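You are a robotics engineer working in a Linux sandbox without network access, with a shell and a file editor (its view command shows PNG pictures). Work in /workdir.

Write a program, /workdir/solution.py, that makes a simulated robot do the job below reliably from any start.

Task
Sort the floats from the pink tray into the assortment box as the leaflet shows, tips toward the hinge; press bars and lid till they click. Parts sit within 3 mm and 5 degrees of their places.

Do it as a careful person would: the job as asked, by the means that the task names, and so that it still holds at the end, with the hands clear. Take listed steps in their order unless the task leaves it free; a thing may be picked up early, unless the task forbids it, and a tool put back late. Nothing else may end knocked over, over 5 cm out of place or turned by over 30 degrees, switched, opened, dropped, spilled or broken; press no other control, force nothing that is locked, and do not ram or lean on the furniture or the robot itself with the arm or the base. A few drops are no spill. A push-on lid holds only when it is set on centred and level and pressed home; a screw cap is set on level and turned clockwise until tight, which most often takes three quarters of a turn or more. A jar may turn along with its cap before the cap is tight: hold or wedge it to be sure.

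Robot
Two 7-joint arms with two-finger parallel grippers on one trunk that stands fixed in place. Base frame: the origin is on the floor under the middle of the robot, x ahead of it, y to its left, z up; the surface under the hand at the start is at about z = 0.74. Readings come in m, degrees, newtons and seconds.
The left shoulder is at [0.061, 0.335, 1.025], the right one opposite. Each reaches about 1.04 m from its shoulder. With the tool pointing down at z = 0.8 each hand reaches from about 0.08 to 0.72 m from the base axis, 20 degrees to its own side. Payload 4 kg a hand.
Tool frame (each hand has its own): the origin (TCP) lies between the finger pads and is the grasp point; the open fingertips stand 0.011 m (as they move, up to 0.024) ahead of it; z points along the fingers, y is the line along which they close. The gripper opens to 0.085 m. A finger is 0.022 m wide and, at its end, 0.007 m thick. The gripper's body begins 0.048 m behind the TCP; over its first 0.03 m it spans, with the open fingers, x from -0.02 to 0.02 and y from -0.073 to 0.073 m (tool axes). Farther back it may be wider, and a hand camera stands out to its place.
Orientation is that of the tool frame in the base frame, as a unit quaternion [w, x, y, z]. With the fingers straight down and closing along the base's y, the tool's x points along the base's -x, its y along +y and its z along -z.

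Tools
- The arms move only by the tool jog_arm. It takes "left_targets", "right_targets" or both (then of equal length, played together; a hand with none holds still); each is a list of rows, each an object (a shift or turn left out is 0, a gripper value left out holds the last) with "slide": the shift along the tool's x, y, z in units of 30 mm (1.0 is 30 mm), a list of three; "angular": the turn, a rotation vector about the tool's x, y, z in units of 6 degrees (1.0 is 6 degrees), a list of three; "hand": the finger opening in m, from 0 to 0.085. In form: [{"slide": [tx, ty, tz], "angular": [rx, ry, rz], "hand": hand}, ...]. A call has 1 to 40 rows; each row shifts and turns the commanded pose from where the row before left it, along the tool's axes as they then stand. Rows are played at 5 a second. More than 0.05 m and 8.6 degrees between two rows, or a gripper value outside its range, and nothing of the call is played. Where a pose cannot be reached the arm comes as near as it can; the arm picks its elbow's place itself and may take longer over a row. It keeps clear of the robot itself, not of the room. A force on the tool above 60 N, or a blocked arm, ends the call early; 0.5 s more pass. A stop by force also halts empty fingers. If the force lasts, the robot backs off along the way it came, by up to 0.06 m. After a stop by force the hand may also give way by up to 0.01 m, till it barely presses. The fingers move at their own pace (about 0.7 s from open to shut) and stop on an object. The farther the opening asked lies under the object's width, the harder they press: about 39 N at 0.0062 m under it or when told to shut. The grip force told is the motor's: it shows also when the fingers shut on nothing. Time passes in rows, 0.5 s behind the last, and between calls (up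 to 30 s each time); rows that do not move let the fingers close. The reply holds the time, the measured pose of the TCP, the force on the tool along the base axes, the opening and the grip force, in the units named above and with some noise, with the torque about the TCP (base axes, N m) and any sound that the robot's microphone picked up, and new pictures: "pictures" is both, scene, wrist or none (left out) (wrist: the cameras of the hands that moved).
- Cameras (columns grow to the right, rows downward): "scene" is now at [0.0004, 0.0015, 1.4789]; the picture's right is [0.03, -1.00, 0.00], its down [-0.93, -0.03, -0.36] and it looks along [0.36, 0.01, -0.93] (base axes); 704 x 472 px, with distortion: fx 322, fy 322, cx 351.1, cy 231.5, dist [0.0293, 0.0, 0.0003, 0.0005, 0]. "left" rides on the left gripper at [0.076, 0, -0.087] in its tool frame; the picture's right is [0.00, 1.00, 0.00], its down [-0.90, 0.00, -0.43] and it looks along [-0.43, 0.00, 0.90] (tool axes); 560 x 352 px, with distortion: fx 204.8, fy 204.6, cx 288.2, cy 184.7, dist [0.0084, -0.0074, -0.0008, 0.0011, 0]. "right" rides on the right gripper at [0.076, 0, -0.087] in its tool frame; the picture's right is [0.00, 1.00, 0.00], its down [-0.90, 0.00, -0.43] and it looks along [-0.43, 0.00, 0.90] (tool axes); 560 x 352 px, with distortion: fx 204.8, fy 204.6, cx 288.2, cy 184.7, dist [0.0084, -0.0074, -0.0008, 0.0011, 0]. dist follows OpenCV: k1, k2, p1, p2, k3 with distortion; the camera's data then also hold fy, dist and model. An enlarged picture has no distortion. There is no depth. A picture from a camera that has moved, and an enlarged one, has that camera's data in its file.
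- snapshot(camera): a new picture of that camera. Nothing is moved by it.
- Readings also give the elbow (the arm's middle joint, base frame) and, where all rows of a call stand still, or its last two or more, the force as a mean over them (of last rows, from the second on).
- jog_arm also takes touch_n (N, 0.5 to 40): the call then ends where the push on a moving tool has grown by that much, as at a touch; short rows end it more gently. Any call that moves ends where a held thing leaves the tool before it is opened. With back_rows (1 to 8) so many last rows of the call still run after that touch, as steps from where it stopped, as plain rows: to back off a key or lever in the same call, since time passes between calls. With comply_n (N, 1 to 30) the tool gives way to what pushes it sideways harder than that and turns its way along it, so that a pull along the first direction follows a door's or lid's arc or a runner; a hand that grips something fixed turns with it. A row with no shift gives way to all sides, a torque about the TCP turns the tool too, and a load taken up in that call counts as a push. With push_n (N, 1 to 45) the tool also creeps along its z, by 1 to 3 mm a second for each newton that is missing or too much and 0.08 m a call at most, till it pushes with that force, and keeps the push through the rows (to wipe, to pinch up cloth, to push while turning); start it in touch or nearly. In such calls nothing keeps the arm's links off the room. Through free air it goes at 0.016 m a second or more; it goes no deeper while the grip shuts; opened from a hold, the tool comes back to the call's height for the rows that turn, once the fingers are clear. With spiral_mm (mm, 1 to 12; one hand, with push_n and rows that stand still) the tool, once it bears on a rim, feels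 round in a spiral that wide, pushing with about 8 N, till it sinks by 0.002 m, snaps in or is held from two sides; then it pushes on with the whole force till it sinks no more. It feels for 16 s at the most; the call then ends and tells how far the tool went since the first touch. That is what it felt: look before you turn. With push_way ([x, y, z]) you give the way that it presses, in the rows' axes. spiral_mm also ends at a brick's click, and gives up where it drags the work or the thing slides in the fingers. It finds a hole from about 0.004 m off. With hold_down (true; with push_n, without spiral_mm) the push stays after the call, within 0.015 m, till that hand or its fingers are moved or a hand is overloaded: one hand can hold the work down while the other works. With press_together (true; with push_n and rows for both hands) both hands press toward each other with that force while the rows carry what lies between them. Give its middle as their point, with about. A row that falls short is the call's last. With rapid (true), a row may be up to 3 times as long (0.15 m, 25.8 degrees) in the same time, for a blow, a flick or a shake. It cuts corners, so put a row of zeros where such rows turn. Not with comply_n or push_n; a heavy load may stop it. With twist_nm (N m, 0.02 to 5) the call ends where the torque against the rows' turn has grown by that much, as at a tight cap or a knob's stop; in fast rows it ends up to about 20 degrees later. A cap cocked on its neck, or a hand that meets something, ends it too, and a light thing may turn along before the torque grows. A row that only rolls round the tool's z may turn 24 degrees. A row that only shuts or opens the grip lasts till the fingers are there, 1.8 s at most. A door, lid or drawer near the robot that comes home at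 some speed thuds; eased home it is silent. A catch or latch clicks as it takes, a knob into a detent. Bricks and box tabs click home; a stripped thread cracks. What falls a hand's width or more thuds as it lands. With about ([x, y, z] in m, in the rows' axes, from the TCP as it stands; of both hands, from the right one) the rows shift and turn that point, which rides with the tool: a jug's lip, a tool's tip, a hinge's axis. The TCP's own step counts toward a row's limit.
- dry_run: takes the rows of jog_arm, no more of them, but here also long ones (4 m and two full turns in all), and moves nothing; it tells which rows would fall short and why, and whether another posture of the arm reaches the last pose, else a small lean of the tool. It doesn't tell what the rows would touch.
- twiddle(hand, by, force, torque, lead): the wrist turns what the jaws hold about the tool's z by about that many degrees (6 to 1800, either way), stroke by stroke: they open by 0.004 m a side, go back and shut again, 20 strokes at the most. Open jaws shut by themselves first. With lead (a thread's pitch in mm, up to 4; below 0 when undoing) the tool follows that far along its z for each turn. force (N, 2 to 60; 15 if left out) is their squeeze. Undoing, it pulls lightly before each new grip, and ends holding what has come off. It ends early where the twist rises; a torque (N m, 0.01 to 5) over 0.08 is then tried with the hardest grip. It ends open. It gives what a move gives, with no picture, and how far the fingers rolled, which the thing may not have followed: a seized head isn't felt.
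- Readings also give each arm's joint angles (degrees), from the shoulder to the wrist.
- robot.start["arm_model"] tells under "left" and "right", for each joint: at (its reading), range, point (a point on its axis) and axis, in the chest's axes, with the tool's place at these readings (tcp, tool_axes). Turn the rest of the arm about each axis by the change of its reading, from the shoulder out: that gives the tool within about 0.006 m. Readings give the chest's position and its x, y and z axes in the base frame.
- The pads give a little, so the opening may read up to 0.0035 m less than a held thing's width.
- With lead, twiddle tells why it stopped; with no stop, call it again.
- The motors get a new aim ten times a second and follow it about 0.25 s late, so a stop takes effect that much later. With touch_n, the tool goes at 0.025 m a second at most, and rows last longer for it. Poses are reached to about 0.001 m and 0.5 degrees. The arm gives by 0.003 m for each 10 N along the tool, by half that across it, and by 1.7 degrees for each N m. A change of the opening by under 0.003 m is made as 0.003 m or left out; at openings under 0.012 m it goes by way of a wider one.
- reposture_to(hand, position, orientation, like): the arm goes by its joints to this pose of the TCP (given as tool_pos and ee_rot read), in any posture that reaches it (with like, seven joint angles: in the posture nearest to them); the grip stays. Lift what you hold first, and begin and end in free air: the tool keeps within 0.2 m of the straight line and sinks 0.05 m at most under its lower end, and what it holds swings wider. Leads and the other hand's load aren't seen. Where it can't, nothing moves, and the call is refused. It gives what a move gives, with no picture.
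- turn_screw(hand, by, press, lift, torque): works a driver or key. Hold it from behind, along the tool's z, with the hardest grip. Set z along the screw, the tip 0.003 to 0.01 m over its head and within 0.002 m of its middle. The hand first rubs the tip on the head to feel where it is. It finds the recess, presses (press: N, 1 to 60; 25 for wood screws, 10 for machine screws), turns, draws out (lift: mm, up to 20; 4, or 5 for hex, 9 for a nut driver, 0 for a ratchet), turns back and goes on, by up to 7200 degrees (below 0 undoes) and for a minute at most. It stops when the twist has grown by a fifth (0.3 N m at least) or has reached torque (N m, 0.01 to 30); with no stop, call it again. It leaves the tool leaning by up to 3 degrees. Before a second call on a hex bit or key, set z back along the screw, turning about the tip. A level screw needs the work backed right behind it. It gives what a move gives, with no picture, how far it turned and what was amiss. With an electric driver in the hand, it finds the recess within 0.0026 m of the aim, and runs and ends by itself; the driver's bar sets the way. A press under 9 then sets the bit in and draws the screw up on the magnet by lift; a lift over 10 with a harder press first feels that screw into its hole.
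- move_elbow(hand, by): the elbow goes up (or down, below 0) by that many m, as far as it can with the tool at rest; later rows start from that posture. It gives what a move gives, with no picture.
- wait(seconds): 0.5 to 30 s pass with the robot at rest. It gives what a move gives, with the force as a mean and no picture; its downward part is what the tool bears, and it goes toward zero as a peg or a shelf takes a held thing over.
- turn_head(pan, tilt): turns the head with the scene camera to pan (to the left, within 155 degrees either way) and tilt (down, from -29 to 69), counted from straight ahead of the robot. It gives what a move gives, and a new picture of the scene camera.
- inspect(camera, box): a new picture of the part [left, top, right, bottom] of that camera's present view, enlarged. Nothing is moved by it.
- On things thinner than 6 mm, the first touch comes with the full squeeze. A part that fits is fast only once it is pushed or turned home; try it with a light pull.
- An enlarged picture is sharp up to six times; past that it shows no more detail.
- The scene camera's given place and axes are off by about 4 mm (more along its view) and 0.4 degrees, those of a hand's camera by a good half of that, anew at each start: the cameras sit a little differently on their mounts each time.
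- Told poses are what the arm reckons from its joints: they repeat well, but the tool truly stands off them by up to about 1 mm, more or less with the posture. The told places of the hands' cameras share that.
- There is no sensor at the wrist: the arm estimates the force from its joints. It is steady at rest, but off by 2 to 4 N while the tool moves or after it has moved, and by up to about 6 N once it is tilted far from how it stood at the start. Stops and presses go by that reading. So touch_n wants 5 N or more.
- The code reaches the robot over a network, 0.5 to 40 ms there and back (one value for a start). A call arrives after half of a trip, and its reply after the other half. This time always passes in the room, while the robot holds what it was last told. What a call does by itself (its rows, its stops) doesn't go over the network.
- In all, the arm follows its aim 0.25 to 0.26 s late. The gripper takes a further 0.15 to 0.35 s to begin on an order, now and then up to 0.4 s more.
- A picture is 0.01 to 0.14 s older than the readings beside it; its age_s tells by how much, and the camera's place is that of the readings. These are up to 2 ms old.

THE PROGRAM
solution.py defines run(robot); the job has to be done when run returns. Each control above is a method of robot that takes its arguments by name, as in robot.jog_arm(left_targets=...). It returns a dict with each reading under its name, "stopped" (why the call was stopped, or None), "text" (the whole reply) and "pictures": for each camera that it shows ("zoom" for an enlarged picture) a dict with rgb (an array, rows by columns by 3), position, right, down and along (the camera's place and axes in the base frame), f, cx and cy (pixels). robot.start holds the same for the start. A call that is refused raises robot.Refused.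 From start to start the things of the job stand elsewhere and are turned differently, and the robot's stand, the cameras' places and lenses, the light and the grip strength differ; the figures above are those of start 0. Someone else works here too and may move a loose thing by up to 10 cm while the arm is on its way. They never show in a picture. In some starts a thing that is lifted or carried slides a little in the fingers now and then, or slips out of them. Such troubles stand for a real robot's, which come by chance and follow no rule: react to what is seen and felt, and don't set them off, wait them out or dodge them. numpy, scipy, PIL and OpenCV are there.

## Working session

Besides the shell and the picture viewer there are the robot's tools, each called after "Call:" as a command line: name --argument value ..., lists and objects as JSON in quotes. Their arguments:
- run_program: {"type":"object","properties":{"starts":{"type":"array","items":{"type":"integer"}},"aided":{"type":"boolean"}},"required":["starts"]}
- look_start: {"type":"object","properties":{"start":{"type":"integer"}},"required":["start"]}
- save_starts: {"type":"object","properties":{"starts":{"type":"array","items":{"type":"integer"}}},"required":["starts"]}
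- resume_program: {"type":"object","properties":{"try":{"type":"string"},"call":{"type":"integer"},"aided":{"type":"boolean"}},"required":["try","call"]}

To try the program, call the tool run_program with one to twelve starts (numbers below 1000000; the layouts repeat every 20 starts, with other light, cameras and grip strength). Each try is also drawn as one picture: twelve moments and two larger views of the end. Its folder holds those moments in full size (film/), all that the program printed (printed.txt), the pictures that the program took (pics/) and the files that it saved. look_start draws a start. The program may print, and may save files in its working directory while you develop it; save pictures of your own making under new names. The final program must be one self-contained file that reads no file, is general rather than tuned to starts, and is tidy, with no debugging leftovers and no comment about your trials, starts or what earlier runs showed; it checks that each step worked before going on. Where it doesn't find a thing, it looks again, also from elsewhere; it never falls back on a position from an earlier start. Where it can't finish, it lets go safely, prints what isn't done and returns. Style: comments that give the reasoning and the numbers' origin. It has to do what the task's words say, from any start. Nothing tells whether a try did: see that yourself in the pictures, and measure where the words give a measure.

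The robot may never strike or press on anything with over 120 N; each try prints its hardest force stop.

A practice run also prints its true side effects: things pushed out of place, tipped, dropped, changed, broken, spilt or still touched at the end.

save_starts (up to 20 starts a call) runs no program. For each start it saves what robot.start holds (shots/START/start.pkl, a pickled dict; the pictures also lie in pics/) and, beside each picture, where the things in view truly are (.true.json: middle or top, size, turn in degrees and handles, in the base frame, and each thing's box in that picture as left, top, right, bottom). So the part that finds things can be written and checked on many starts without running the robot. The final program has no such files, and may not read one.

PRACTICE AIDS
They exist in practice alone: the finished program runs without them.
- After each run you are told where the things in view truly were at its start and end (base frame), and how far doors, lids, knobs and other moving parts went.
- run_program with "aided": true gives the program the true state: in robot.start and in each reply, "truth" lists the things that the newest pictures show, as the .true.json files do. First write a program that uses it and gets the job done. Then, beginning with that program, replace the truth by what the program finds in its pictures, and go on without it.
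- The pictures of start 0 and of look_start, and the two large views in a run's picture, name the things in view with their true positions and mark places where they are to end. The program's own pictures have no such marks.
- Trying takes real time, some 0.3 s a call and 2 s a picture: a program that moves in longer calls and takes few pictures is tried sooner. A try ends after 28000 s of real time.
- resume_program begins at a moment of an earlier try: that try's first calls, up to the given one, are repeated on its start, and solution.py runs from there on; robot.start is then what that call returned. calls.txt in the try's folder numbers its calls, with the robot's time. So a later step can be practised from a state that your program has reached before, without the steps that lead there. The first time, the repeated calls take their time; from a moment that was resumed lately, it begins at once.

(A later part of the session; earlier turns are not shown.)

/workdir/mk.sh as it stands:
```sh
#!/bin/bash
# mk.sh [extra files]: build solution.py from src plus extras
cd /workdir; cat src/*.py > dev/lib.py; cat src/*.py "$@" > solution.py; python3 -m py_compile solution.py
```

```bash
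cd /workdir && grep -n "fit_box\|^ - \|!\|DROP" runs/043_start206/log.txt | head -60
```

```text
15: - find_box #11 real 16
19:  fit_box box (429.8 10.5 742.8|0.0 0.0 -8.1) 4.00 err [ -9.2  -0.5 -14.2] -1
20:  fit_box box (409.1 13.5 742.8|0.0 0.0 -8.0) 0.04 err [-29.9   2.5 -14.2] -1
21:  fit_box box (453.7 7.1 742.8|0.0 0.0 -8.0) 0.00 err [ 14.7  -3.9 -14.2] -1
22:  fit_box box (419.8 320.5 742.8|0.0 0.0 -40.4) 0.00 err [-19.2 309.5 -14.2] -33
23:  fit_box box (383.5 383.1 742.8|-0.0 -0.0 -171.5) 0.00 err [-55.5 372.1 -14.2] 16
24:  fit_box box (372.0 354.9 742.8|-0.0 -0.0 -93.0) 0.00 err [-67.  343.9 -14.2] -86
27:  fit_box box (428.2 13.1 742.8|0.0 0.0 -7.3) 0.79 err [-10.8   2.1 -14.2] -0
28:  fit_box box (438.6 11.9 742.8|0.0 0.0 -7.3) 4.00 err [ -0.4   0.9 -14.2] -0
29:  fit_box box (458.9 9.2 742.8|0.0 0.0 -7.3) 0.18 err [ 19.9  -1.8 -14.2] -0
30:  fit_box box (416.3 14.7 742.8|0.0 0.0 -7.3) 0.00 err [-22.7   3.7 -14.2] -0
55:  fit_box box (438.5 12.3 742.8|0.0 0.0 -7.3) 4.00 err [ -0.5   1.3 -14.2] -0
74: - insert  0 long divider #32 real 57
78:  fit_box box (439.2 11.6 742.8|0.0 0.0 -7.3) 2.32 err [  0.2   0.6 -14.2] -0
82:FORCED DROP long divider 0 [29.2  0.4 85.2]
85: - check_box 0 long divider #37 real 68
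88:  fit_box box (444.7 10.6 742.8|0.0 0.0 -2.7) 0.00 err [ 12.7 -14.4 -14.2] 10
89:  fit_box box (432.0 26.3 742.8|0.0 0.0 -13.3) 2.60 err [ -0.    1.3 -14.2] -0
90:  fit_box box (448.8 22.4 742.8|0.0 0.0 -13.3) 0.04 err [ 16.8  -2.6 -14.2] -0
97:  fit_box box (432.7 26.2 742.8|0.0 0.0 -13.2) 3.06 err [  0.7   1.2 -14.2] -0
114: - hand_over  #50 real 97
129: - insert  0 long divider #63 real 139
132:  fit_box box (432.3 26.3 742.8|0.0 0.0 -13.3) 2.32 err [  0.3   1.3 -14.2] -0
168: - insert  1 short divider #91 real 192
172:  fit_box box (432.5 25.8 742.8|0.0 0.0 -13.3) 4.00 err [  0.5   0.8 -14.2] -0
180:FORCED DROP short divider 2 [ 0.6 15.1 75.2]
183: - check_box 1 short divider #100 real 213
187:  fit_box box (432.1 25.9 742.8|0.0 0.0 -13.3) 3.47 err [  0.1   0.9 -14.2] -0
193:  fit_box box (432.7 25.8 742.8|0.0 0.0 -13.3) 3.94 err [  0.7   0.8 -14.2] -0
202: - make_room   #107 real 232
204: - drag   [-18. -78.   0.] #107 real 233
212: - check_box 1 short divider #111 real 245
215:  fit_box box (434.7 24.4 742.8|0.0 0.0 -11.8) 0.32 err [  5.7   4.4 -14.2] 4
216:  fit_box box (428.8 21.2 742.8|0.0 0.0 -15.5) 3.47 err [ -0.2   1.2 -14.2] 1
217:  fit_box box (448.4 15.8 742.8|0.0 0.0 -15.5) 0.00 err [ 19.4  -4.2 -14.2] 0
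218:  fit_box box (408.9 26.7 742.8|0.0 0.0 -15.5) 0.00 err [-20.1   6.7 -14.2] 1
225:  fit_box box (429.0 21.4 742.8|0.0 0.0 -15.6) 3.33 err [  0.    1.4 -14.2] 0
244: - check_box 1 short divider #121 real 276
248:  fit_box box (429.8 27.6 742.8|0.0 0.0 -14.0) 3.74 err [ -0.2   0.6 -14.2] -0
254:  fit_box box (430.2 27.4 742.8|0.0 0.0 -14.0) 3.06 err [  0.2   0.4 -14.2] 0
299: - hand_over  #148 real 326
322: - insert  1 short divider #169 real 395
326:  fit_box box (430.9 28.5 742.8|0.0 0.0 -13.7) 3.94 err [ -0.1   1.5 -14.2] 0
```

```bash
cd /workdir && cat src/60_job.py | head -330
```

```text
# ---------------------------------------------------------------- getting about and looking

class Worker:
    """Both arms and the head: moves that keep clear of the bench, and the looks that fill it in."""

    def __init__(self, robot):
        self.robot, self.bench = robot, Bench()
        self.arms = self.left, self.right = Arm(robot, "left"), Arm(robot, "right")
        self.arm = self.right  # the one at work; the other is parked
        self.skew = np.zeros(3)  # from where the scene camera shows things to where the hands find them
        self.gains = np.ones(3)  # the scene camera's white balance

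    def other(self, arm):
        return self.right if arm is self.left else self.left

    def arm_for(self, part, point):
        """Floats are the left arm's and blocks the right one's, unless they lie beyond the box."""
        divide = self.bench.box.p[1] + (-0.13 if part in FLOATS else 0.13)
        return self.left if point[1] > divide else self.right

    def travel(self, arm, goal, opening=None):
        """Draws back along the fingers, crosses at the lowest clear height and goes in along the fingers."""
        arm.straighten()
        width = max(arm.width, opening or 0)
        load = corners(0.011, width / 2, [0.024])
        if arm.part:
            load = np.r_[load, arm.held(corners(*arm.part.half[:2], (-arm.part.half[2], arm.part.half[2])))]
        points = self.bench.obstacles()
        points = np.r_[points, points[points[:, 2] > TABLE + 0.09] + 0.02 * Z]  # lid and tub are crossed at speed
        lowest = TABLE + 0.05 + load[:, 2].max() if self.bench.box else TABLE + 0.25
        end = None
        for height in np.linspace(lowest, TABLE + 0.25, 10):
            start, above = (pose.backed(max(0, (pose.p[2] - height) / pose.R[2, 2])) for pose in (arm.aim, goal))
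            end = above if end is None or arm.reaches(above) else end
            spin = arm.spin_to(start, end)
            near = points[points[:, 2] > height - 0.08]
            if all(min(clearance(pose, width, near, load)) > 8 * MM for pose in arm.line(start, end, 0.015, spin)):
                break
        if norm(start.p - arm.aim.p) > 2 * MM:
            arm.follow(arm.line(arm.aim, start, 0.03))
        # The doubled row keeps the lagging arm from cutting the corner.
        arm.follow(arm.line(arm.aim, end, spin=spin) + [end] + arm.line(end, goal, 0.025), opening)
        arm.settle(goal)
        if opening is not None and abs(arm.width - opening) > 1.5 * MM:
            arm.grip(opening)

    def park(self, arm):
        if norm(arm.pose.p - arm.parking.p) > 0.01:
            self.travel(arm, arm.parking)

    def go(self, arm, goal, opening=None):
        self.park(self.other(arm))
        self.arm = arm
        self.travel(arm, goal, opening)

    def peer(self, arm, target, half, height):
        """A view of the patch round target, by the hand from about that height; target's x is the camera's side."""
        points = self.bench.obstacles()
        for rise, lean, turn in product((0, 0.05, 0.1), (0, -20, 20), (0, 180, 90, -90)):
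            # The picture ends 15 degrees ahead of the camera, and the fingers begin 29 degrees behind it.
            front, rear = np.tan(np.radians([15, 29])) * (height + rise - MOUNT.p[2]) - half[turn % 180 > 0]
            ahead = max(-front, rear) - MOUNT.p[0]
            pose = level(target.p, target.yaw + turn).turned(lean * Y) @ Pose((ahead, 0, height + rise), DOWN)
            sight = np.linspace((pose @ MOUNT).p, target.p, 30)[:-5, None]
            hidden = any(norm(tall - sight).min() < 0.02 for tall in self.bench.tall) and not rise
            if not hidden and min(clearance(pose, arm.width, points)) > 0.012 and arm.reaches(pose):
                self.go(arm, pose)
                return arm.look(target(corners(*half)))
        raise Trouble(f"no hand can look at {target.p.round(2)}")

    def calibrate(self, arm):
        """Measures the camera's mount at the parking place, turning the hand till the background suits."""
        results = []
        for turn in (0, 40, 80, 120):
            self.travel(arm, arm.parking.turned(-arm.sign * turn * Z), WIDE)
            results.append(arm.calibrate())
            if results[-1][0] > 0.95:
                break
        share, mount = max(results, key=lambda result: result[0])
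        if share > 0.75:
            arm.mount = mount

    def overviews(self):
        """Views of the whole table, each with the patch it shows: three by the head, then by the hands."""
        for arm in self.arms:
            self.park(arm)
        scene, views = View(self.robot.turn_head(pan=0, tilt=60)["pictures"]["scene"]), []
        for y in (0.04, 0.38, -0.3):
            centre, half = np.array([0.49, y, TABLE]), (0.3, 0.29)
            window = scene.window(centre + corners(*half), scene.pose)
            view = View(self.robot.inspect(camera="scene", box=window)["pictures"]["zoom"], self.gains)
            view.pose = view.pose.moved(self.skew)
            views.append((view, centre, half))
        self.bench.board = find_board(*views[-1]) or self.bench.board
        yield views
        for y, x in product((0.04, 0.26, 0.48, -0.18, -0.4), (0.38, 0.6)):
            centre, half = np.array([x, y, TABLE]), (0.19, 0.19)
            yield [(self.peer(self.left if y > 0 else self.right, Pose(centre), half, 0.3), centre, half)]

    def find_box(self):
        """Finds the box, and with it the tray, the board, the tub and the loose dividers and bars."""
        bench = self.bench
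        for views in self.overviews():
            boxes = [fit_box(patch[0], rough) for patch in views for rough in spot_box(*patch)]
            if boxes and best(boxes).score > 1.5:
                break
        else:
            raise Trouble("the box is nowhere to be seen")
        rough = best(boxes).pose
        bench.note_box(rough)
        if len(views) > 1 and views[0][0].shows(rough(FLOOR_GRID)).all():
            self.gains *= views[0][0].balance(rough(FLOOR_GRID), FLOOR_TINT)
        self.view_box(self.right, search=False)
        shift = bench.box.p - rough.p
        self.skew = self.skew + shift
        for view, centre, half in views:
            view.pose = view.pose.moved(shift)
            bench.tray = find_tray(view, centre, half) or bench.tray
            bench.note(find_blocks(view, centre, half), centre, 0)
        bench.board = find_board(*views[-1])
        # The tub stands behind the parts on the right; the box and the floor are pale too, so they are left out.
        bench.tall = find_tall(views[-1][0], bench.box.at_height(TABLE).p + (0.25, -0.36, 0), (0.2, 0.2))

    def view_box(self, arm, x=0, search=True):
        """Measures the box from over its front half at x, where neither fingers nor dividers hide anything."""
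        bench = self.bench
        for height in (0.13, 0.25):
            self.go(arm, bench.box @ level((x, 0.05, height + 0.1 * (arm.part in (LONG, SHORT))), -90) @ Pose(R=DOWN))
            view = arm.look(bench.box(corners(height, 0.75 * height)))
            found = fit_box(view, bench.box)
            if found.score < 1.5:
                roughs = spot_box(view, bench.box.at_height(TABLE).p, (0.25, 0.25))
                found = best([found] + [fit_box(view, rough) for rough in roughs])
            # One label confirms that it stands where it stood; a new place takes two.
            if found.score > (0.7 if norm(found.pose.p - bench.box.p) < 8 * MM else 1.5):
                bench.note_box(found.pose)
                arm.gains *= view.balance(bench.box(FLOOR_GRID), FLOOR_TINT)
                return view
        if not search:
            raise Trouble("the box is not where it seemed to be")
        self.find_box()
        return self.view_box(arm, x, search=False)

    def view_tray(self):
        """Measures the tray from its side away from the box, looking under the lid; returns the floats seen."""
        bench, overviews = self.bench, self.overviews()
        for _ in range(14):
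            if bench.tray:
                centre, half = bench.tray.at_height(TABLE).p, (0.17, 0.17)
                view = self.peer(self.left, level(centre, 90), half, 0.27)
                bench.tray = find_tray(view, centre, (0.3, 0.3))
                if bench.tray and norm((bench.tray.p - centre)[:2]) < 0.025:
                    return bench.note(find_floats(view, centre, half), centre, 0.16)
            else:
                bench.tray = next(filter(None, (find_tray(*patch) for patch in next(overviews, []))), None)
        raise Trouble("the tray is nowhere to be seen")


# ---------------------------------------------------------------- the job

# Offsets in the box's frame that are tried in turn where a part catches; the notches have 1 mm of play.
OFFSETS = [rot(turn * Z) @ (-size * MM * Y)
           for size, first in ((0.7, 0), (1, 45), (1.4, 0)) for turn in range(first, 360, 90)]


class Job(Worker):
    """The leaflet's steps, each with its check and another attempt if that fails."""

    def __init__(self, robot):
        super().__init__(robot)
        self.tries = Counter()
        self.tray_home, self.lid_swung = None, False

    def work(self):
        for arm in self.arms:
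            self.persist(self.calibrate, arm)
        self.persist(self.find_box)
        self.persist(self.view_box, self.left)  # for its camera's white balance
        while self.bench.lid_open:
            while self.bench.todo:
                self.persist(self.install, self.bench.todo[0])
            self.persist(self.close_lid)
        self.persist(self.return_tray)

    def persist(self, step, *arguments):
        """Repeats a step until it works; each step has so many attempts over the whole job."""
        while self.tries[step, arguments] < 15:
            self.tries[step, arguments] += 1
            try:
                return step(*arguments)
            except (Trouble, self.robot.Refused, ValueError) as trouble:  # the last from a degenerate fit
                print(f"Trying again: {trouble}.")
        raise Trouble("a step keeps failing")

    def retire(self, arm):
        if arm.part:
            self.put_back(arm)
        self.park(arm)

    def finish(self):
        """Puts back whatever is still held, clears the hands and tells what isn't done."""
        for arm in (self.arm, self.other(self.arm)):
            try:
                self.persist(self.retire, arm)
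            except Trouble as trouble:
                print(f"The {arm.side} hand could not be cleared: {trouble}.")
        left = [place.part.name for place in self.bench.todo] + ["lid"] * self.bench.lid_open
        print("Not done: " + ", ".join(left) if left else "The box is filled and shut.")

    # ---- the tray

    def clear_tray(self):
        """Draws the tray out from under or beside the open lid until the hand has room over every float.

        Returns whether it had to.
        """
        bench = self.bench
        for draws in range(3):
            floats = [thing for thing in self.view_tray() if within(bench.tray, TRAY_HALF, thing.pose.p)]
            self.tray_home = self.tray_home or bench.tray
            away = bench.tray.R[:, 1] * np.sign(bench.tray.R[:, 1] @ (bench.tray.p - bench.box.p))
            hands, lid = [thing.pose @ grasps(thing.part)[0].tool for thing in floats], bench.box(LID_POINTS)
            # Beyond 0.17 m from its first place the tray would overhang the table's edge.
            room, shift = 0.15 - (bench.tray.p - self.tray_home.p) @ away, 0
            while shift < room and any(min(clearance(hand.moved(shift * away), 0.03, lid)) < 0 for hand in hands):
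                shift += 0.01
            if shift == 0:
                break
            self.draw_tray((shift + 0.02) * away)
        return draws > 0

    def draw_tray(self, shift):
        """Draws the tray sideways with the spread fingers just inside its leading wall."""
        bench, opening = self.bench, 0.075
        ahead = level(bench.tray.p, heading(shift)).at_height(TRAY_FLOOR + 3 * MM)
        points = bench.obstacles()
        spots = [pointing_at(ahead @ level((0.107, y, 0), turn), opening)
                 for y in (0, 0.012, -0.012, 0.024, -0.024) for turn in (0, 180)]
        tool = max(spots, key=lambda spot: min(4 * MM, *clearance(spot, opening, points)))
        self.go(self.left, tool.backed(HOVER), opening)
        self.left.feel(tool, 3 * MM)
        if self.left.pose.p[2] < tool.p[2] + 4 * MM:
            self.left.feel(self.left.aim.moved(shift), 2 * MM, 15)  # slowly, or the floats would roll
            bench.tray = bench.tray.moved((self.left.pose.p - tool.p) * (1, 1, 0))
        self.left.move(self.left.aim.moved(0.05 * Z - 4 * MM * unit(shift)), 0.01)

    def return_tray(self):
        """Draws the tray back to its first place, or as near as it goes without touching the box."""
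        bench = self.bench
        if norm(bench.tray.p - self.tray_home.p) < 0.015:
            return
        for _ in range(3):
            self.view_tray()
            axis = bench.tray.R[:, 1]
            shift = axis * ((self.tray_home.p - bench.tray.p) @ axis)
            rim = bench.box(wall(corners(*BOX_HALF), [0]))
            while norm(shift) > 0.01 and any(within(bench.tray.moved(shift), TRAY_HALF + 0.012, p) for p in rim):
                shift -= 4 * MM * unit(shift)
            if norm(shift) < 0.015:
                return
            self.draw_tray(shift)
        raise Trouble("the tray is not back in its place")

    # ---- fetching a part

    def searches(self, part):
        """Ever wider looks for a part; after each the bench knows more."""
        bench = self.bench
        yield
        if part in FLOATS:
            self.clear_tray()
            yield
        for views in self.overviews():
            for view, centre, half in views:
                bench.note((find_floats if part in FLOATS else find_blocks)(view, centre, half), centre, 0)
            yield

    def locate(self, place):
        """A loose part for this place as seen from near by: the arm over it, the sighting and the view."""
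        bench, part, doubts = self.bench, place.part, self.bench.doubted

        def effort(thing):
            """Strays in the box come first, since they are in the way; then the easiest to take."""
            if within(bench.box, BOX_HALF, thing.pose.p):
                return doubts(thing), 0, norm(thing.pose.p - bench.box(place.pose.p))
            grasp = bench.plan_grasp(self.arm_for(part, thing.pose.p), thing)
            return doubts(thing), 1, (grasp.cost if grasp else 99) - 10 * thing.score

        # The more often a sighting has come to nothing, the wider the look before it is tried again.
        for stage, _ in enumerate(self.searches(part)):
            while known := [thing for thing in bench.loose if thing.part.name == part.name and doubts(thing) <= stage]:
                rough = min(known, key=effort)
                bench.loose.remove(rough)
                arm, length = self.arm_for(part, rough.pose.p), part.half[0] + 0.04
                # From its side its height and slope show; first from the side that turns the wrist less.
                outward = heading(rough.pose.p - arm.pivots[0])
                across = outward + wrap(rough.pose.yaw + 90 - outward, 180) + 180 * doubts(rough)
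                view = self.peer(arm, level(rough.pose.p, across), (0.045, length), 0.13)
                centre, half = rough.pose.at_height(TABLE).p, (length + 0.03,) * 2
                seen = bench.note((find_floats if part in FLOATS else find_blocks)(view, centre, half), centre, 0.025)
                if seen := [thing for thing in seen if thing.part.name == part.name]:
                    return arm, min(seen, key=lambda thing: norm(thing.pose.p - centre)), view
                bench.doubts.append(rough.pose.p)
        bench.misses[part.name] += 1
        raise Trouble(f"no loose {part.name} is to be seen")

    def pick(self, place):
        """Grips a loose part for this place where it lies; returns the arm, the sighting and the grasp."""
        bench = self.bench
        arm, thing, far = self.locate(place)
        part, grasp = thing.part, bench.plan_grasp(arm, thing)
        bench.doubts.append(thing.pose.p)
        # A flat part that escaped the fingers twice may lie beside something low that is not on record.
        if grasp is None or part.flat and bench.doubted(thing) % 3 == 0:
            self.make_room(arm, thing)
            raise Trouble(f"there was no room to take the {part.name}")
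        self.go(arm, (thing.pose @ grasp.tool).backed(HOVER), grasp.opening)
        bench.loose.remove(thing)
        # A second look tells that it is still there and, together with the first, how high it lies.
        near = arm.look(thing.pose(corners(part.half[0] + 0.012, 0.025, (-part.half[2], part.half[2]))))
        pose = part.fit([far, near], thing.pose, (2, 2, 5 if part in FLOATS else 2, 0.2, 3, 3)).pose
        if part in FLOATS:
            resting = part.lying(pose, bench.ground(pose.p))
            if abs(resting.p[2] - pose.p[2]) < 3.5 * MM:
                pose = resting
        thing = part.fit([near], pose, (0.5, 1, 0, 0, 0, 1))
        if thing.score < 0.85 * bench.sure(part) or not bench.is_loose(thing):
            raise Trouble(f"the {part.name} is no longer where it was")
```

```bash
cd /workdir && cat src/60_job.py | tail -n +331
```

```text
        if part in FLOATS or abs(thing.pose.R[2, 1]) < 0.1:
            thing = thing._replace(pose=thing.pose.unrolled())
        tool = (thing.pose @ grasp.tool).backed(-7 * MM * part.flat)
        if bench.cradle_of(thing):
            # Fingertips that end at its widest line stay off its neighbours and off the cradle's ribs.
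            tool = tool.backed(part.bite - part.radius)
            arm.grip(2 * (part.radius + SNUG))
        if arm.feel(tool, 3 * MM) or not grasp.firm:
            # A fingertip that stands on something beside the part may get past closer in,
            # and leaning pads that shut in one go would flick the part away.
            arm.follow([arm.aim.backed(2 * MM)])
            arm.grip(2 * (part.half[1] + SNUG))
            if part.flat:
                arm.trim(tool)
            if arm.feel(tool, 1.5 * MM) and not part.flat:
                arm.follow([arm.aim.backed(0.5 * MM)])
        try:
            arm.take(part, part.top_left([far, near], thing.pose) if part.flat else thing.pose)
        except Trouble:
            bench.snags.append(tool(fingertip(0) * Z))
            bench.loose.append(thing)
            raise
        bench.doubts.pop()
        return arm, thing, grasp

    def make_room(self, arm, thing):
        """Frees a hemmed-in part by moving the tray, the board or the part itself."""
        bench, rolls = self.bench, thing.part in FLOATS
        if rolls and bench.ground(thing.pose.p) == TRAY_FLOOR and self.clear_tray():
            return
        if plan := bench.plan_widening(arm, thing):
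            self.drag(arm, *plan, push_n=10)
            bench.note_board(plan[1])
        elif plan := bench.plan_drag(arm, thing):
            # A float rolls out from under the fingertips, so it gets a short stroke that eases off.
            shift = 0.02 * unit(plan[1]) + 3 * MM * Z if rolls else plan[1]
            self.drag(arm, plan[0], shift, **({} if rolls else {"push_n": 6, "comply_n": 15}))
            bench.note([thing._replace(pose=thing.pose.moved(shift))], thing.pose.p, 0.01)

    def drag(self, arm, tool, shift, **pressing):
        """Draws a thing along with the shut fingertips, which cling to it better than what it lies on."""
        self.go(arm, tool.backed(HOVER), 0)
        if arm.feel(tool.backed(-5 * MM)) and arm.pose.p[2] < tool.p[2] + 6 * MM:
            arm.follow(arm.line(arm.aim, arm.aim.moved(shift), 4 * MM), **pressing)
            arm.rebase()
        arm.move(arm.aim.backed(HOVER), 8 * MM)

    def put_back(self, arm):
        """Lays the held part down in the open, where it can be taken well."""
        spot = self.bench.plan_rest(arm)
        tool = spot @ arm.taken.inv()
        self.go(arm, tool.moved(HOVER * Z))
        self.feel_down(arm, tool)
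        self.bench.loose.append(Thing(arm.part, spot, 1))
        arm.let_go()

    def hand_over(self, giver):
        """Rights a fallen part: the hands lean toward each other, and the other one takes it by its top."""
        bench, taker, fallen = self.bench, self.other(giver), giver.part
        part = next(block for block in (LONG, SHORT, BAR) if block.fallen is fallen)
        self.measure_load(giver)
        held = giver.held.turned(-90 * X)
        grasp = max(grasps(part)[:2], key=lambda grasp: norm((held @ grasp.tool).p))
        # The part's top faces the taker's side, 45 degrees up, and the giver's fingers are square to it.
        top, fingers = unit(Z + taker.sign * Y), -unit(Z + giver.sign * Y)
        points = bench.obstacles()
        for z, y, x in product((0.11, 0.17, 0.24), (-0.2, -0.1, 0), (0.05, 0, 0.1)):
            meeting = Pose((bench.box.p[0] + x, y, TABLE + z), np.c_[np.cross(fingers, top), fingers, top])
            give, take = meeting @ held.inv(), meeting @ grasp.tool
            if (giver.reaches(give, give.backed(0.05)) and taker.reaches(take, take.backed(0.05))
                    and min(clearance(give, 0.04, points, held(part.surface)) + clearance(take, 0.04, points)) > 0.015):
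                break
        self.go(giver, give)
        self.travel(taker, take.backed(0.05), grasp.opening + 8 * MM)
        self.arm = taker
        taker.feel(take, 4 * MM)
        taker.take(part, meeting)
        giver.let_go()
        self.go(taker, level(bench.box(0.13 * Z), taker.pose.yaw) @ Pose(R=DOWN))
        return taker

    def measure_load(self, arm):
        """Measures how the part sits in the fingers, as it may have slid or swung between the pads."""
        part = arm.part
        view = arm.look((arm.pose @ arm.held)(corners(part.half[0] + 0.015, 0.02, (-part.half[2], part.half[2]))))
        arm.held = view.tool.inv() @ part.fit_held(view, view.tool @ arm.held).pose

    # ---- setting it in place

    def install(self, place):
        bench, part, arm = self.bench, place.part, self.left if self.left.part else self.right
        if not arm.part and self.tries[self.install, (place,)] > 1:
            self.check_box(place, strays=True)
            if bench.todo[:1] != [place]:
                return
        if not arm.part:
            arm, thing, grasp = self.pick(place)
            if cradle := bench.cradle_of(thing):
                self.set_straight(arm, cradle)
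                return self.check_box(cradle)
            if bench.slotted(thing, place):
                arm.let_go()
                return self.seat_divider(arm, place)
            arm.move(arm.aim.backed(HOVER) if part in FLOATS else arm.aim.moved(HOVER * Z), 8 * MM)
            if not grasp.firm:
                return self.put_back(arm)
            if thing.part is part and not within(bench.box, BOX_HALF + 0.02, thing.pose.p):
                bench.vacated.append(thing)
        if arm.part is not part:
            arm = self.hand_over(arm)
        self.insert(arm, place)
        if part in (LONG, SHORT):
            return self.seat_divider(arm, place)
        if part is BAR:
            self.snap_bar(arm, place)
        self.check_box(place)

    def set_straight(self, arm, place):
        """Shifts a float within its cradle, without lifting it, as a bar may lie over it."""
        self.measure_load(arm)
        goal = self.bench.box @ self.bench.plan_seat(arm, place) @ arm.held.inv()
        arm.feel(goal.at_height(arm.pose.p[2] + 0.3 * MM), MM, 10)
        arm.trim(goal)
        arm.let_go()

    def insert(self, arm, place):
        """Lowers the held part into its place and lets go once it is felt to be all the way down."""
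        bench, seat = self.bench, self.bench.plan_seat(arm, place)
        # The part hovers with its underside 15 mm over the rim, and is aimed finely just over its guides.
        above = RIM + 0.015 - (seat.p[2] - place.part.half[2])
        stretch = above - 0.011 if place.part in (LONG, SHORT) else 0.012
        for last in (False, True):
            self.go(arm, (bench.box @ seat @ arm.held.inv()).moved(above * Z))
            # Box and load are measured from this one spot, so that the errors of arm and camera cancel.
            # Little of the labels shows from here, which serves only if the box is about where it was.
            found = fit_box(arm.look(bench.box(LABELS[:, None] + corners(0.035, 0.015)).reshape(-1, 3)), bench.box)
            if found.score > 0.3 and norm(found.pose(LABELS) - bench.box(LABELS)).max() < 3.5 * MM:
                bench.box = found.pose
                break
            if not last:
                self.view_box(arm)
        if bench.shaken:
            self.put_back(arm)
            raise Trouble("the box has been moved")
        self.measure_load(arm)
        goal = bench.box @ seat @ arm.held.inv()
        arm.move(goal.moved(above * Z), 5 * MM)
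        if not arm.feel(goal.moved(stretch * Z), 4 * MM):
            arm.trim(goal)
        if not self.feel_down(arm, goal):
            # Catching may have swung it in the fingers, so it is taken afresh.
            arm.move(arm.aim.at_height(goal.p[2] + above + 0.02), 8 * MM)
            self.put_back(arm)
            raise Trouble(f"the {place.part.name} does not go down into its place")
        arm.let_go()

    def feel_down(self, arm, goal):
        """Where the part catches, tries a little to each side, and goes on from where it got deeper."""
        aim, lowest = goal, np.inf
        while True:
            touched = arm.feel(aim.moved(-0.5 * MM * Z), 1.5 * MM)
            height = arm.pose.p[2] - goal.p[2]
            # Fingertips on a cradle's ribs stop it up to 3 mm high; a bar on its pins' tops stands 7 mm high.
            if height < 4.5 * MM or not touched:
                return True
            if height < lowest - 3 * MM:
                lowest, centre, offsets = height, aim, list(OFFSETS)
            if not offsets:
                return False
            aim = centre.moved(self.bench.box.R @ offsets.pop(0))
            lifted = aim.moved((height + 2.5 * MM) * Z)
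            arm.follow([arm.aim.moved(2.5 * MM * Z), lifted, lifted])
            arm.trim(lifted)

    def press(self, arm, spot, highest, forces):
        """Presses on spot with shut fingertips, harder and harder until something clicks.

        Returns whether it did, and how far above spot the fingertips ended. What is met higher than
        highest is not in its place, and is not pressed.
        """
        tool = pointing_at(spot)
        self.go(arm, tool.backed(highest + 0.015), 0)
        arm.heard = ""
        # The force is only estimated and may jump in free air, so an early touch has to be felt twice.
        if any(arm.feel(tool.backed(-5 * MM)) and arm.pose.p[2] - tool.p[2] < highest for _ in range(2)):
            for force in forces:
                if not arm.clicked:
                    arm.jog([{}] * 6, push_n=force)
        height = arm.pose.p[2] - tool.p[2]
        arm.move(arm.aim.moved(0.03 * Z), 6 * MM)
        return arm.clicked, height

    def top_of(self, arm, place):
        """The middle of a placed part's top, turned as the hand now is."""
        return level(self.bench.box(place.pose(place.part.half * Z)), arm.pose.yaw)

    def seat_divider(self, arm, place):
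        _, height = self.press(arm, self.top_of(arm, place), 0.012, [12])
        if abs(height) > 2.5 * MM:
            raise Trouble(f"the {place.part.name} is not down in its slots")
        self.bench.done.append(place)

    def snap_bar(self, arm, place):
        early = arm.clicked
        clicked, height = self.press(arm, self.top_of(arm, place), 3.5 * MM, (15, 28, 38, 45))
        if not (early or clicked) and not -2.5 * MM < height < 0.5 * MM:
            self.bench.loose.append(Thing(BAR, self.bench.box @ place.pose, 1))
            raise Trouble("the keeper bar has not snapped onto its pins")
        self.bench.done.append(place)

    def check_box(self, newest, strays=False):
        """Checks the newest part's side of the box, and after a mishap the other side too."""
        side = 1 if newest.pose.p[0] > 0 else -1
        self.check_side(side, newest, strays)
        if self.bench.shaken or strays:
            self.bench.shaken = False
            self.check_side(-side, newest, strays)

    def check_side(self, side, newest, strays):
        """Looks whether the floats on one side lie in their places, and if need be for strays.

        The view is from over that side, since a float's slope would else pass for a turn.
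        """
        bench = self.bench
        view = self.view_box(self.arm, side * SECTIONS[1, 0])
        for place in [place for place in CRADLES if place in bench.done + [newest] and place.pose.p[0] * side > 0]:
            seat = bench.box @ place.pose
            found = place.part.fit([view], seat, (2, 1.5, 0, 0, 0, 4))
            error = seat.inv() @ found.pose
            # It may yet roll to either side of its cradle, and a tilted float veers like a cone as it does.
            rolls = np.array([-0.8 * MM, 0.8 * MM, error.p[1]]) - error.p[1]
            yaw = np.abs(error.yaw + bench.creep_ahead(place.part) + place.part.tilt * rolls / place.part.radius).max()
            # The task allows 3 mm and 5 degrees, of which the picture takes half a degree; 2 mm back, its butt
            # lies on the end stop. A margin is kept, unless setting it straight does not help.
            leeway = max(0.8 if place in bench.done else 0.7, self.tries[self.install, (place,)] / 6)
            off = max(norm(error.p) / (3 * MM), -error.p[0] / (2 * MM), (yaw + 0.5) / 5)
            good = bool(found.score > 0.45 and off < leeway)
            bench.done = [other for other in bench.done if other is not place] + [place] * good
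            strays = strays or not (good or self.arm.part is place.part)
        if strays:
            centre = bench.box.at_height(TABLE).p
            bench.note(find_floats(view, centre, (0.13, 0.13)) + find_blocks(view, centre, (0.15, 0.15)), centre, 0)

    # ---- the lid

    def lid_way(self, x, turn, first_lean):
        """Tool poses and openings that swing the lid's free edge down between the parted fingers.

        The hinge has no friction: the rear finger lifts the lid, the gap is narrow where it tips over,
        and the front finger lowers it. The lifting pad rises faster than the edge, as its friction would
        else jam the lid and drag the box. The hand leans forward at the end, to keep the rear finger off it.
        """
        poses, openings = [], []
        for angle in np.arange(LID_OPEN, 7, -2.5):
            opening, shift, depth, lean = (np.interp(angle, (10, 50, 75, 100, 125, 135), values) for values in (
                (50, 40, 26, 26, 44, 50), (20, 15, 8, -8, -17, -20), (14, 14, 16, 16, 23, 27),
                (20, 15, first_lean, first_lean, first_lean, first_lean)))
            edge = Pose(lid_pose(angle)((x, -LID_LENGTH, 3 * MM)), rot(lean * X))
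            poses.append(pointing_at(self.bench.box @ edge @ level((0, shift * MM, -depth * MM), turn), opening * MM))
            openings.append(opening * MM)
        return poses, openings

    def close_lid(self):
        bench = self.bench
        ways = []
        for lean, arm, x, turn in product((0, 6, 12, 20), (self.arm, self.other(self.arm)), (0.05, -0.05), (0, 180)):
            poses, _ = self.lid_way(x, turn, lean)
            if arm.reaches(poses[0].backed(0.07), *poses[::10]):
                ways.append((lean, arm, x, turn))
        if not ways:
            raise Trouble("the lid's edge is out of reach")
        lean, arm, x, turn = ways[(self.tries[self.close_lid, ()] - 1) % len(ways)]
        self.view_box(arm)
        if bench.shaken and not self.lid_swung:
            self.check_box(PLACES[-1])
            if bench.todo:
                return
        poses, openings = self.lid_way(x, turn, lean)
        astride = poses[0].moved(8 * MM * bench.box.R[:, 1])
        self.go(arm, astride.backed(0.045), openings[0])
        if arm.feel(astride, 3 * MM):
            raise Trouble("the fingers did not go round the lid's edge")
        self.lid_swung = True
        arm.follow(poses, openings)
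        arm.move(arm.aim.moved(-0.012 * bench.box.R[:, 1]), MM)
        arm.move(arm.aim.backed(0.03), 0.01)
        # The latch is in the middle of the front wall; the shut lid's top is 38 mm over the floor.
        clicked, height = self.press(arm, bench.box @ level((0, -0.076, 0.038), turn), 0.016, (12, 22, 32, 45))
        if not clicked and not -3 * MM < height < MM:
            raise Trouble("the lid has not clicked shut")
        bench.lid_open = False


def run(robot):
    job = Job(robot)
    try:
        job.work()
    except Trouble as trouble:
        print(f"Giving up: {trouble}.")
    finally:
        job.finish()
```

```bash
cd /workdir && ./mk.sh && wc -l solution.py && python3 -m pyflakes solution.py 2>&1 | head; cat src/10_geometry.py src/20_view.py src/30_fit.py src/35_colour.py
```

```text
1841 solution.py
python3.13: No module named pyflakes
"""Fills the float assortment box as its leaflet shows, and shuts it.

The order is the leaflet's: long divider, short divider, three floats each of wood, pink, lime and orange
with their tips toward the hinge, four keeper bars, lid. The head finds things roughly; a hand's camera
measures each part again before it is taken, and both part and box again before it is set down. Each step
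is checked by the fingers' gap, by touch, by a click or by a picture, and is repeated if it failed.

Lengths are in metres and angles in degrees, unless told otherwise.
"""

from collections import Counter, namedtuple
from contextlib import suppress
from functools import cache, partial
from itertools import product

import cv2
import numpy as np
from scipy.ndimage import black_tophat, gaussian_filter1d
from scipy.spatial.transform import Rotation

MM = 1e-3
X, Y, Z = np.eye(3)
TABLE = 0.74


# ---------------------------------------------------------------- poses

def rot(vector):
    """Rotation matrix of a rotation vector in degrees."""
    return cv2.Rodrigues(np.radians(np.asarray(vector, float)))[0]


def rotvec(matrix):
    return Rotation.from_matrix(matrix).as_rotvec(degrees=True)


def wrap(angle, period=360):
    return (angle + period / 2) % period - period / 2


def heading(vector):
    return np.degrees(np.arctan2(vector[1], vector[0]))


def norm(vector):
    return np.linalg.norm(vector, axis=-1)


def unit(vector):
    return vector / norm(vector)[..., None]


class Pose:
    """A rigid transform. pose(points) maps points, a @ b chains two poses."""

    def __init__(self, p=(0, 0, 0), R=np.eye(3)):
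        self.p, self.R = np.array(p, float), np.array(R, float)

    def __call__(self, points):
        return np.asarray(points) @ self.R.T + self.p

    def __matmul__(self, other):
        return Pose(self(other.p), self.R @ other.R)

    def inv(self):
        return Pose(-self.R.T @ self.p, self.R.T)

    def moved(self, shift):
        return Pose(self.p + shift, self.R)

    def at_height(self, z):
        return self.moved((z - self.p[2]) * Z)

    def turned(self, vector):
        """Turned about its own axes by a rotation vector in degrees."""
        return Pose(self.p, self.R @ rot(vector))

    def unrolled(self):
        """Turned about its x until its y is level."""
        across = unit(np.cross(Z, self.R[:, 0]))
        return Pose(self.p, np.c_[self.R[:, 0], across, np.cross(self.R[:, 0], across)])

    def backed(self, distance):
        """A tool pose drawn back along the fingers."""
        return self.moved(-distance * self.R[:, 2])

    @property
    def yaw(self):
        return heading(self.R[:, 0])


def level(p, yaw):
    return Pose(p, rot(yaw * Z))


# Fingers down, the tool's x (the camera's side) along the x of the parent frame.
DOWN = rot(180 * X)


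# ---------------------------------------------------------------- pictures

class View:
    """A picture with the pose and lens of its camera."""

    def __init__(self, picture, gains=1.0):
        u, _, v = np.linalg.svd(np.array([picture[k] for k in ("right", "down", "along")], float).T)
        self.pose = Pose(picture["position"], u @ v)
        self.rgb = np.float32(picture["rgb"])
        self.tone(gains)
        self.focal = np.array([picture["f"], picture.get("fy", picture["f"])])
        self.centre = np.array([picture["cx"], picture["cy"]]) - 0.5  # told from a pixel's corner
        self.size = np.array(self.rgb.shape[1::-1])

    def project(self, points, pose=None):
        """Pixels of base-frame points. Only enlarged pictures are measured: they have no distortion."""
        q = (pose or self.pose).inv()(points)
        return q[..., :2] / np.maximum(q[..., 2:], MM) * self.focal + self.centre

    def shows(self, points):
        pixels = self.project(points)
        return ((pixels > 1) & (pixels < self.size - 2)).all(-1)

    def sample(self, points):
        """Colours where a grid of points appears; black outside the picture."""
        return self.at(self.project(points))

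    def at(self, pixels):
        if not pixels.size:
            return np.zeros((*pixels.shape[:2], 3))
        return cv2.remap(self.rgb, np.clip(pixels, -9, 9999).astype(np.float32), None, cv2.INTER_LINEAR)

    def tone(self, gains):
        """Scales the colours, but not where they are burnt out: there they have no cast."""
        self.rgb *= gains ** (1 - (self.rgb / 255) ** 6)

    def balance(self, points, tint):
        """Takes out the colour cast, given the true tint of most of a grid of points; returns the gains."""
        gains = tint / np.median(unit(self.sample(points) + 1), (0, 1))
        gains = np.clip(gains / gains.mean(), 0.85, 1.15)
        self.tone(gains)
        return gains

    def window(self, points, pose):
        """The part of the picture that holds these points with the camera at pose."""
        pixels = self.project(points, pose)
        low = np.clip(pixels.min(0) - 3, 0, self.size - 40)
        high = np.clip(pixels.max(0) + 3, low + 40, self.size)
        return [int(v) for v in (*low, *high)]


def corners(half_x, half_y, heights=(0,)):
    return np.array([(i * half_x, j * half_y, z) for z in heights for i, j in ((-1, -1), (1, -1), (1, 1), (-1, 1))])


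def wall(outline, heights):
    """Points 4 mm apart round a closed outline, repeated at each of the heights above it."""
    ring = [np.linspace(a, b, int(norm(b - a) / (4 * MM)) + 1, endpoint=False)
            for a, b in zip(outline, np.roll(outline, -1, 0))]
    return np.concatenate([np.concatenate(ring) + z * Z for z in heights])


# ---------------------------------------------------------------- fitting outlines

class Outline:
    """Points along a thing's edges, in its own frame, with the edge's direction and the way out."""

    def __init__(self, points, along, outward):
        self.points, self.along, self.outward = (np.array(a, float) for a in (points, along, outward))

    def __add__(self, other):
        return Outline(np.r_[self.points, other.points], np.r_[self.along, other.along],
                       np.r_[self.outward, other.outward])

    def __getitem__(self, chosen):
        return Outline(self.points[chosen], self.along[chosen], self.outward[chosen])

    def placed(self, pose):
        return Outline(pose(self.points), self.along @ pose.R.T, self.outward @ pose.R.T)


def segment(a, b, outward, spacing=2 * MM):
    """A straight edge; its last 1.5 mm at each end are left out, as corners are blurred."""
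    a, b = np.array(a, float), np.array(b, float)
    along, count = unit(b - a), int(np.clip(norm(b - a) / spacing, 6, 24))
    trim = min(1.5 * MM, 0.3 * norm(b - a))
    return Outline(np.linspace(a + trim * along, b - trim * along, count), [along] * count, [outward] * count)


def joined(outlines):
    return sum(outlines[1:], outlines[0])


def rectangle(centre, half_x, half_y, spacing=2 * MM):
    c = centre + corners(half_x, half_y)
    return joined([segment(c[i], c[(i + 1) % 4], out, spacing) for i, out in enumerate((-Y, X, Y, -X))])


def hole(centre, radius):
    inward = np.array([rot(a * Z)[:, 0] for a in range(0, 360, 20)])
    return Outline(centre - radius * inward, np.cross(Z, inward), inward)


def find_edges(view, pose, outline, measure, reach):
    """Searches across each outline point, reach metres either way, for the steepest fall of measure.

    Returns which points had one, their pixels and the picture directions searched.
    """
    edge = outline.placed(pose)
    pixels = view.project(edge.points)
    along = unit(view.project(edge.points + 0.1 * MM * edge.along) - pixels + 1e-9)
    across = along[:, ::-1] * (1, -1)
    across *= np.sign(((view.project(edge.points + 0.1 * MM * edge.outward) - pixels) * across).sum(1))[:, None]
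    span = reach * view.focal[0] / norm(edge.points - view.pose.p) + 2
    offsets = np.linspace(-1, 1, 49) * span[:, None]
    probes = pixels[:, None] + offsets[..., None] * across[:, None]
    profile = measure(view.at(probes))
    fall = -gaussian_filter1d(profile, 1.5, axis=1, order=1, mode="nearest")
    rows, peak = np.arange(len(fall)), fall[:, 1:-1].argmax(1) + 1
    before, top, after = (fall[rows, peak + k] for k in (-1, 0, 1))
    shift = offsets[rows, peak] + span / 24 * np.clip((before - after) / (2 * (before + after) - 4 * top - 1e-9), -1, 1)
    found = pixels + shift[:, None] * across
    sides = measure(view.at(found[:, None] + np.array([-2.5, 2.5])[:, None] * across[:, None]))
    inside = ((probes > 0) & (probes < view.size - 1)).all((1, 2))
    return inside & (sides[:, 0] - sides[:, 1] > 1) & (peak > 1) & (peak < 47), found, across


def nudged(pose, change):
    """pose shifted (mm) and turned (degrees) in its own axes."""
    return pose @ Pose(change[:3] * MM, rot(change[3:]))


def fit_outline(views, guess, outlines, spread, reaches):
    """Moves guess until the thing's edges lie on those in the views; returns it and each outline's share that do.

    outlines(eye, reach) gives (outline, measure) pairs for a camera at eye in the thing's frame. spread
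    tells how far guess may be off (mm and degrees, in its own axes). Hidden edges drop out as outliers.
    """
    spread, change = np.array(spread, float), np.zeros(6)
    for reach in reaches:
        pose, matches = nudged(guess, change * spread), []
        for view in views:
            pairs = outlines(pose.inv()(view.pose.p), reach)
            found = [find_edges(view, pose, outline, measure, reach * MM) for outline, measure in pairs]
            good, pixels, across = map(np.concatenate, zip(*found))
            # Matches count in full up to a fifth of the reach, and always up to 0.4 pixels.
            scale = max(0.4, 0.2 * reach * MM * view.focal[0] / norm(pose.p - view.pose.p))
            points = np.concatenate([outline.points for outline, _ in pairs])
            groups = np.concatenate([[k] * len(outline.points) for k, (outline, _) in enumerate(pairs)])
            matches.append((view, points, pixels, across * good[:, None] / scale, good, groups))

        def misses(trial):
            moved = nudged(guess, trial * spread)
            return np.concatenate([((v.project(moved(p)) - q) * n).sum(1) for v, p, q, n, *_ in matches])

        for leniency in (3, 2, 1.5, 1, 1, 1, 1):
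            miss = misses(change)
            slope = np.array([(misses(change + 1e-3 * e) - miss) / 1e-3 for e in np.eye(6)])
            weighted = slope / (1 + (miss / leniency) ** 2) ** 1.5
            change -= np.linalg.solve(weighted @ slope.T + np.eye(6), weighted @ miss + change)
    good, groups = (np.concatenate([match[k] for match in matches]) for k in (-2, -1))
    fitting = good & (np.abs(misses(change)) < 2)
    shares = np.array([fitting[groups == k].sum() / max(1, np.sum(groups == k)) for k in range(len(pairs))])
    return nudged(guess, change * spread), shares


# Measures for find_edges, scaled so that a fall of 1 stands clear of the pictures' grain.
def colourfulness(rgb):
    return np.ptp(rgb, axis=-1) / 14


def richness(rgb):
    """Colourfulness for the shade, where a coloured thing is mainly darker than a white ground."""
    return (rgb.max(-1) - 1.4 * rgb.min(-1)) / 18


def brightness(rgb):
    return rgb.min(-1) / 14


def darkness(rgb):
    return -rgb.max(-1) / 25


def blueness(rgb):
    return (rgb[..., 2] - rgb[..., :2].max(-1)) / (rgb.max(-1) + 25) / 0.12


def bright_blueness(rgb):
    return (rgb[..., 2] - rgb[..., 0]).clip(0) / 25


def sameness(rgb):
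    """For a thing that may be brighter or darker than its ground: likeness to the innermost sample."""
    return -norm(rgb - rgb[:, :1]) / 16


# ---------------------------------------------------------------- finding things by colour

def ramp(value, zero, one):
    return np.clip((value - zero) / (one - zero), 0, 1)


def colours(rgb):
    """How well each pixel fits each named colour, 0 to 1. The bands are wide, as light and cast vary."""
    hue, strength, value = cv2.split(cv2.cvtColor(rgb / 255, cv2.COLOR_RGB2HSV))
    lit = ramp(strength * value, 0.03, 0.08)

    def band(middle, half, least):
        return ramp(np.abs(wrap(hue - middle)), half + 4, half - 4) * ramp(strength, least - 0.08, least + 0.08) * lit

    return {"red": band(6, 19, 0.3), "yellow": band(66, 21, 0.3), "tan": band(34, 22, 0.17),
            "blue": band(224, 16, 0.22), "magenta": band(328, 18, 0.45),
            "white": ramp(strength, 0.28, 0.16) * ramp(value, 0.45, 0.65),
            "glare": ramp(strength, 0.38, 0.22) * ramp(value, 0.9, 0.97),
            "black": ramp(value, 0.48, 0.32) * ramp(strength * value, 0.24, 0.14)}


class Plan:
    """A view laid flat on a level plane round centre, with cells of the given size."""

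    def __init__(self, view, centre, half, cell):
        self.cell, self.origin = cell, centre - (*half, 0)
        i, j = np.mgrid[:int(2 * half[0] / cell), :int(2 * half[1] / cell)]
        self.points = self.origin + np.stack([i, j, 0 * i], -1) * cell
        self.rgb = view.sample(self.points)
        self.maps = colours(self.rgb)

    def disc(self, diameter):
        return cv2.getStructuringElement(cv2.MORPH_ELLIPSE, (int(diameter / self.cell) | 1,) * 2)

    def contours(self, mask, least):
        """The outlines of the mask's patches that are at least so many cells round."""
        found = cv2.findContours(mask, cv2.RETR_EXTERNAL, cv2.CHAIN_APPROX_NONE)[0]
        return [self.points[c[:, 0, 1], c[:, 0, 0]] for c in found if len(c) >= least]

    def streaks(self, mask, width):
        """Pose and length of the straight bands up to that width; a patch may be two that cross."""
        def fullest(across):
            order = np.sort(across)
            first = order[np.argmax(np.searchsorted(order, order + width) - np.arange(len(order)))]
            return (across >= first) & (across < first + width)

        count, labels = cv2.connectedComponents(mask)
        for label in range(1, count):
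            patch = rest = self.points[labels == label]
            for _ in range(2):
                if len(rest) * self.cell ** 2 > 0.5 * width ** 2:
                    band = max((fullest(rest @ rot(yaw * Z)[:, 1]) for yaw in range(0, 180, 3)), key=np.sum)
                    axes = level(rest[band].mean(0), heading(np.linalg.eigh(np.cov(rest[band].T))[1][:, -1]))
                    x, y, _ = axes.inv()(patch).T
                    x, rest = np.r_[0, x[np.abs(y) < width / 6]], rest[~band]
                    yield axes @ Pose((x.min() + x.max()) / 2 * X), np.ptp(x)

    def rectangles(self, colour):
        """Pose (x along the longer side) and size of the rectangle round each large patch of a colour."""
        mask = cv2.morphologyEx(np.uint8(self.maps[colour] > 0.3), cv2.MORPH_OPEN, self.disc(6 * MM))
        for points in self.contours(cv2.morphologyEx(mask, cv2.MORPH_CLOSE, self.disc(0.03)), 0.7 / self.cell):
            middle, size, angle = cv2.minAreaRect(np.float32(points[:, :2]))
            yield level((*middle, self.origin[2]), wrap(angle + 90 * (size[0] < size[1]), 180)), np.sort(size)[::-1]

    def match(self, pattern, yaws, least, apart, most=8):
        """Level poses where a pattern of (x, y, map, weight) scores best; its first point must be in view."""
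        xy, weights = np.array([p[:2] for p in pattern]), np.array([p[3] for p in pattern], float)
        weights /= weights[weights > 0].sum()
        pad = int(2 * norm(xy).max() / self.cell) + 2
        maps = {name: np.pad(self.maps[name], pad) for name in {p[2] for p in pattern}}
        rows, columns = np.nonzero(maps[pattern[0][2]] > 0.4)
        scores = np.zeros((len(yaws), len(rows)), np.float32)
        for score, yaw in zip(scores, yaws):
            steps = np.rint((xy - xy[0]) @ rot(yaw * Z)[:2, :2].T / self.cell).astype(int)
            for (i, j), point, weight in zip(steps, pattern, weights):
                score += weight * maps[point[2]][rows + i, columns + j]
        best, found = scores.max(0), []
        while len(found) < most and best.max(initial=0) > least:
            k = best.argmax()
            anchor = level(self.points[rows[k] - pad, columns[k] - pad], yaws[scores[:, k].argmax()])
            found.append(anchor @ Pose((*-xy[0], 0)))
            best[np.hypot(rows - rows[k], columns - columns[k]) * self.cell < apart] = 0
        return found
```

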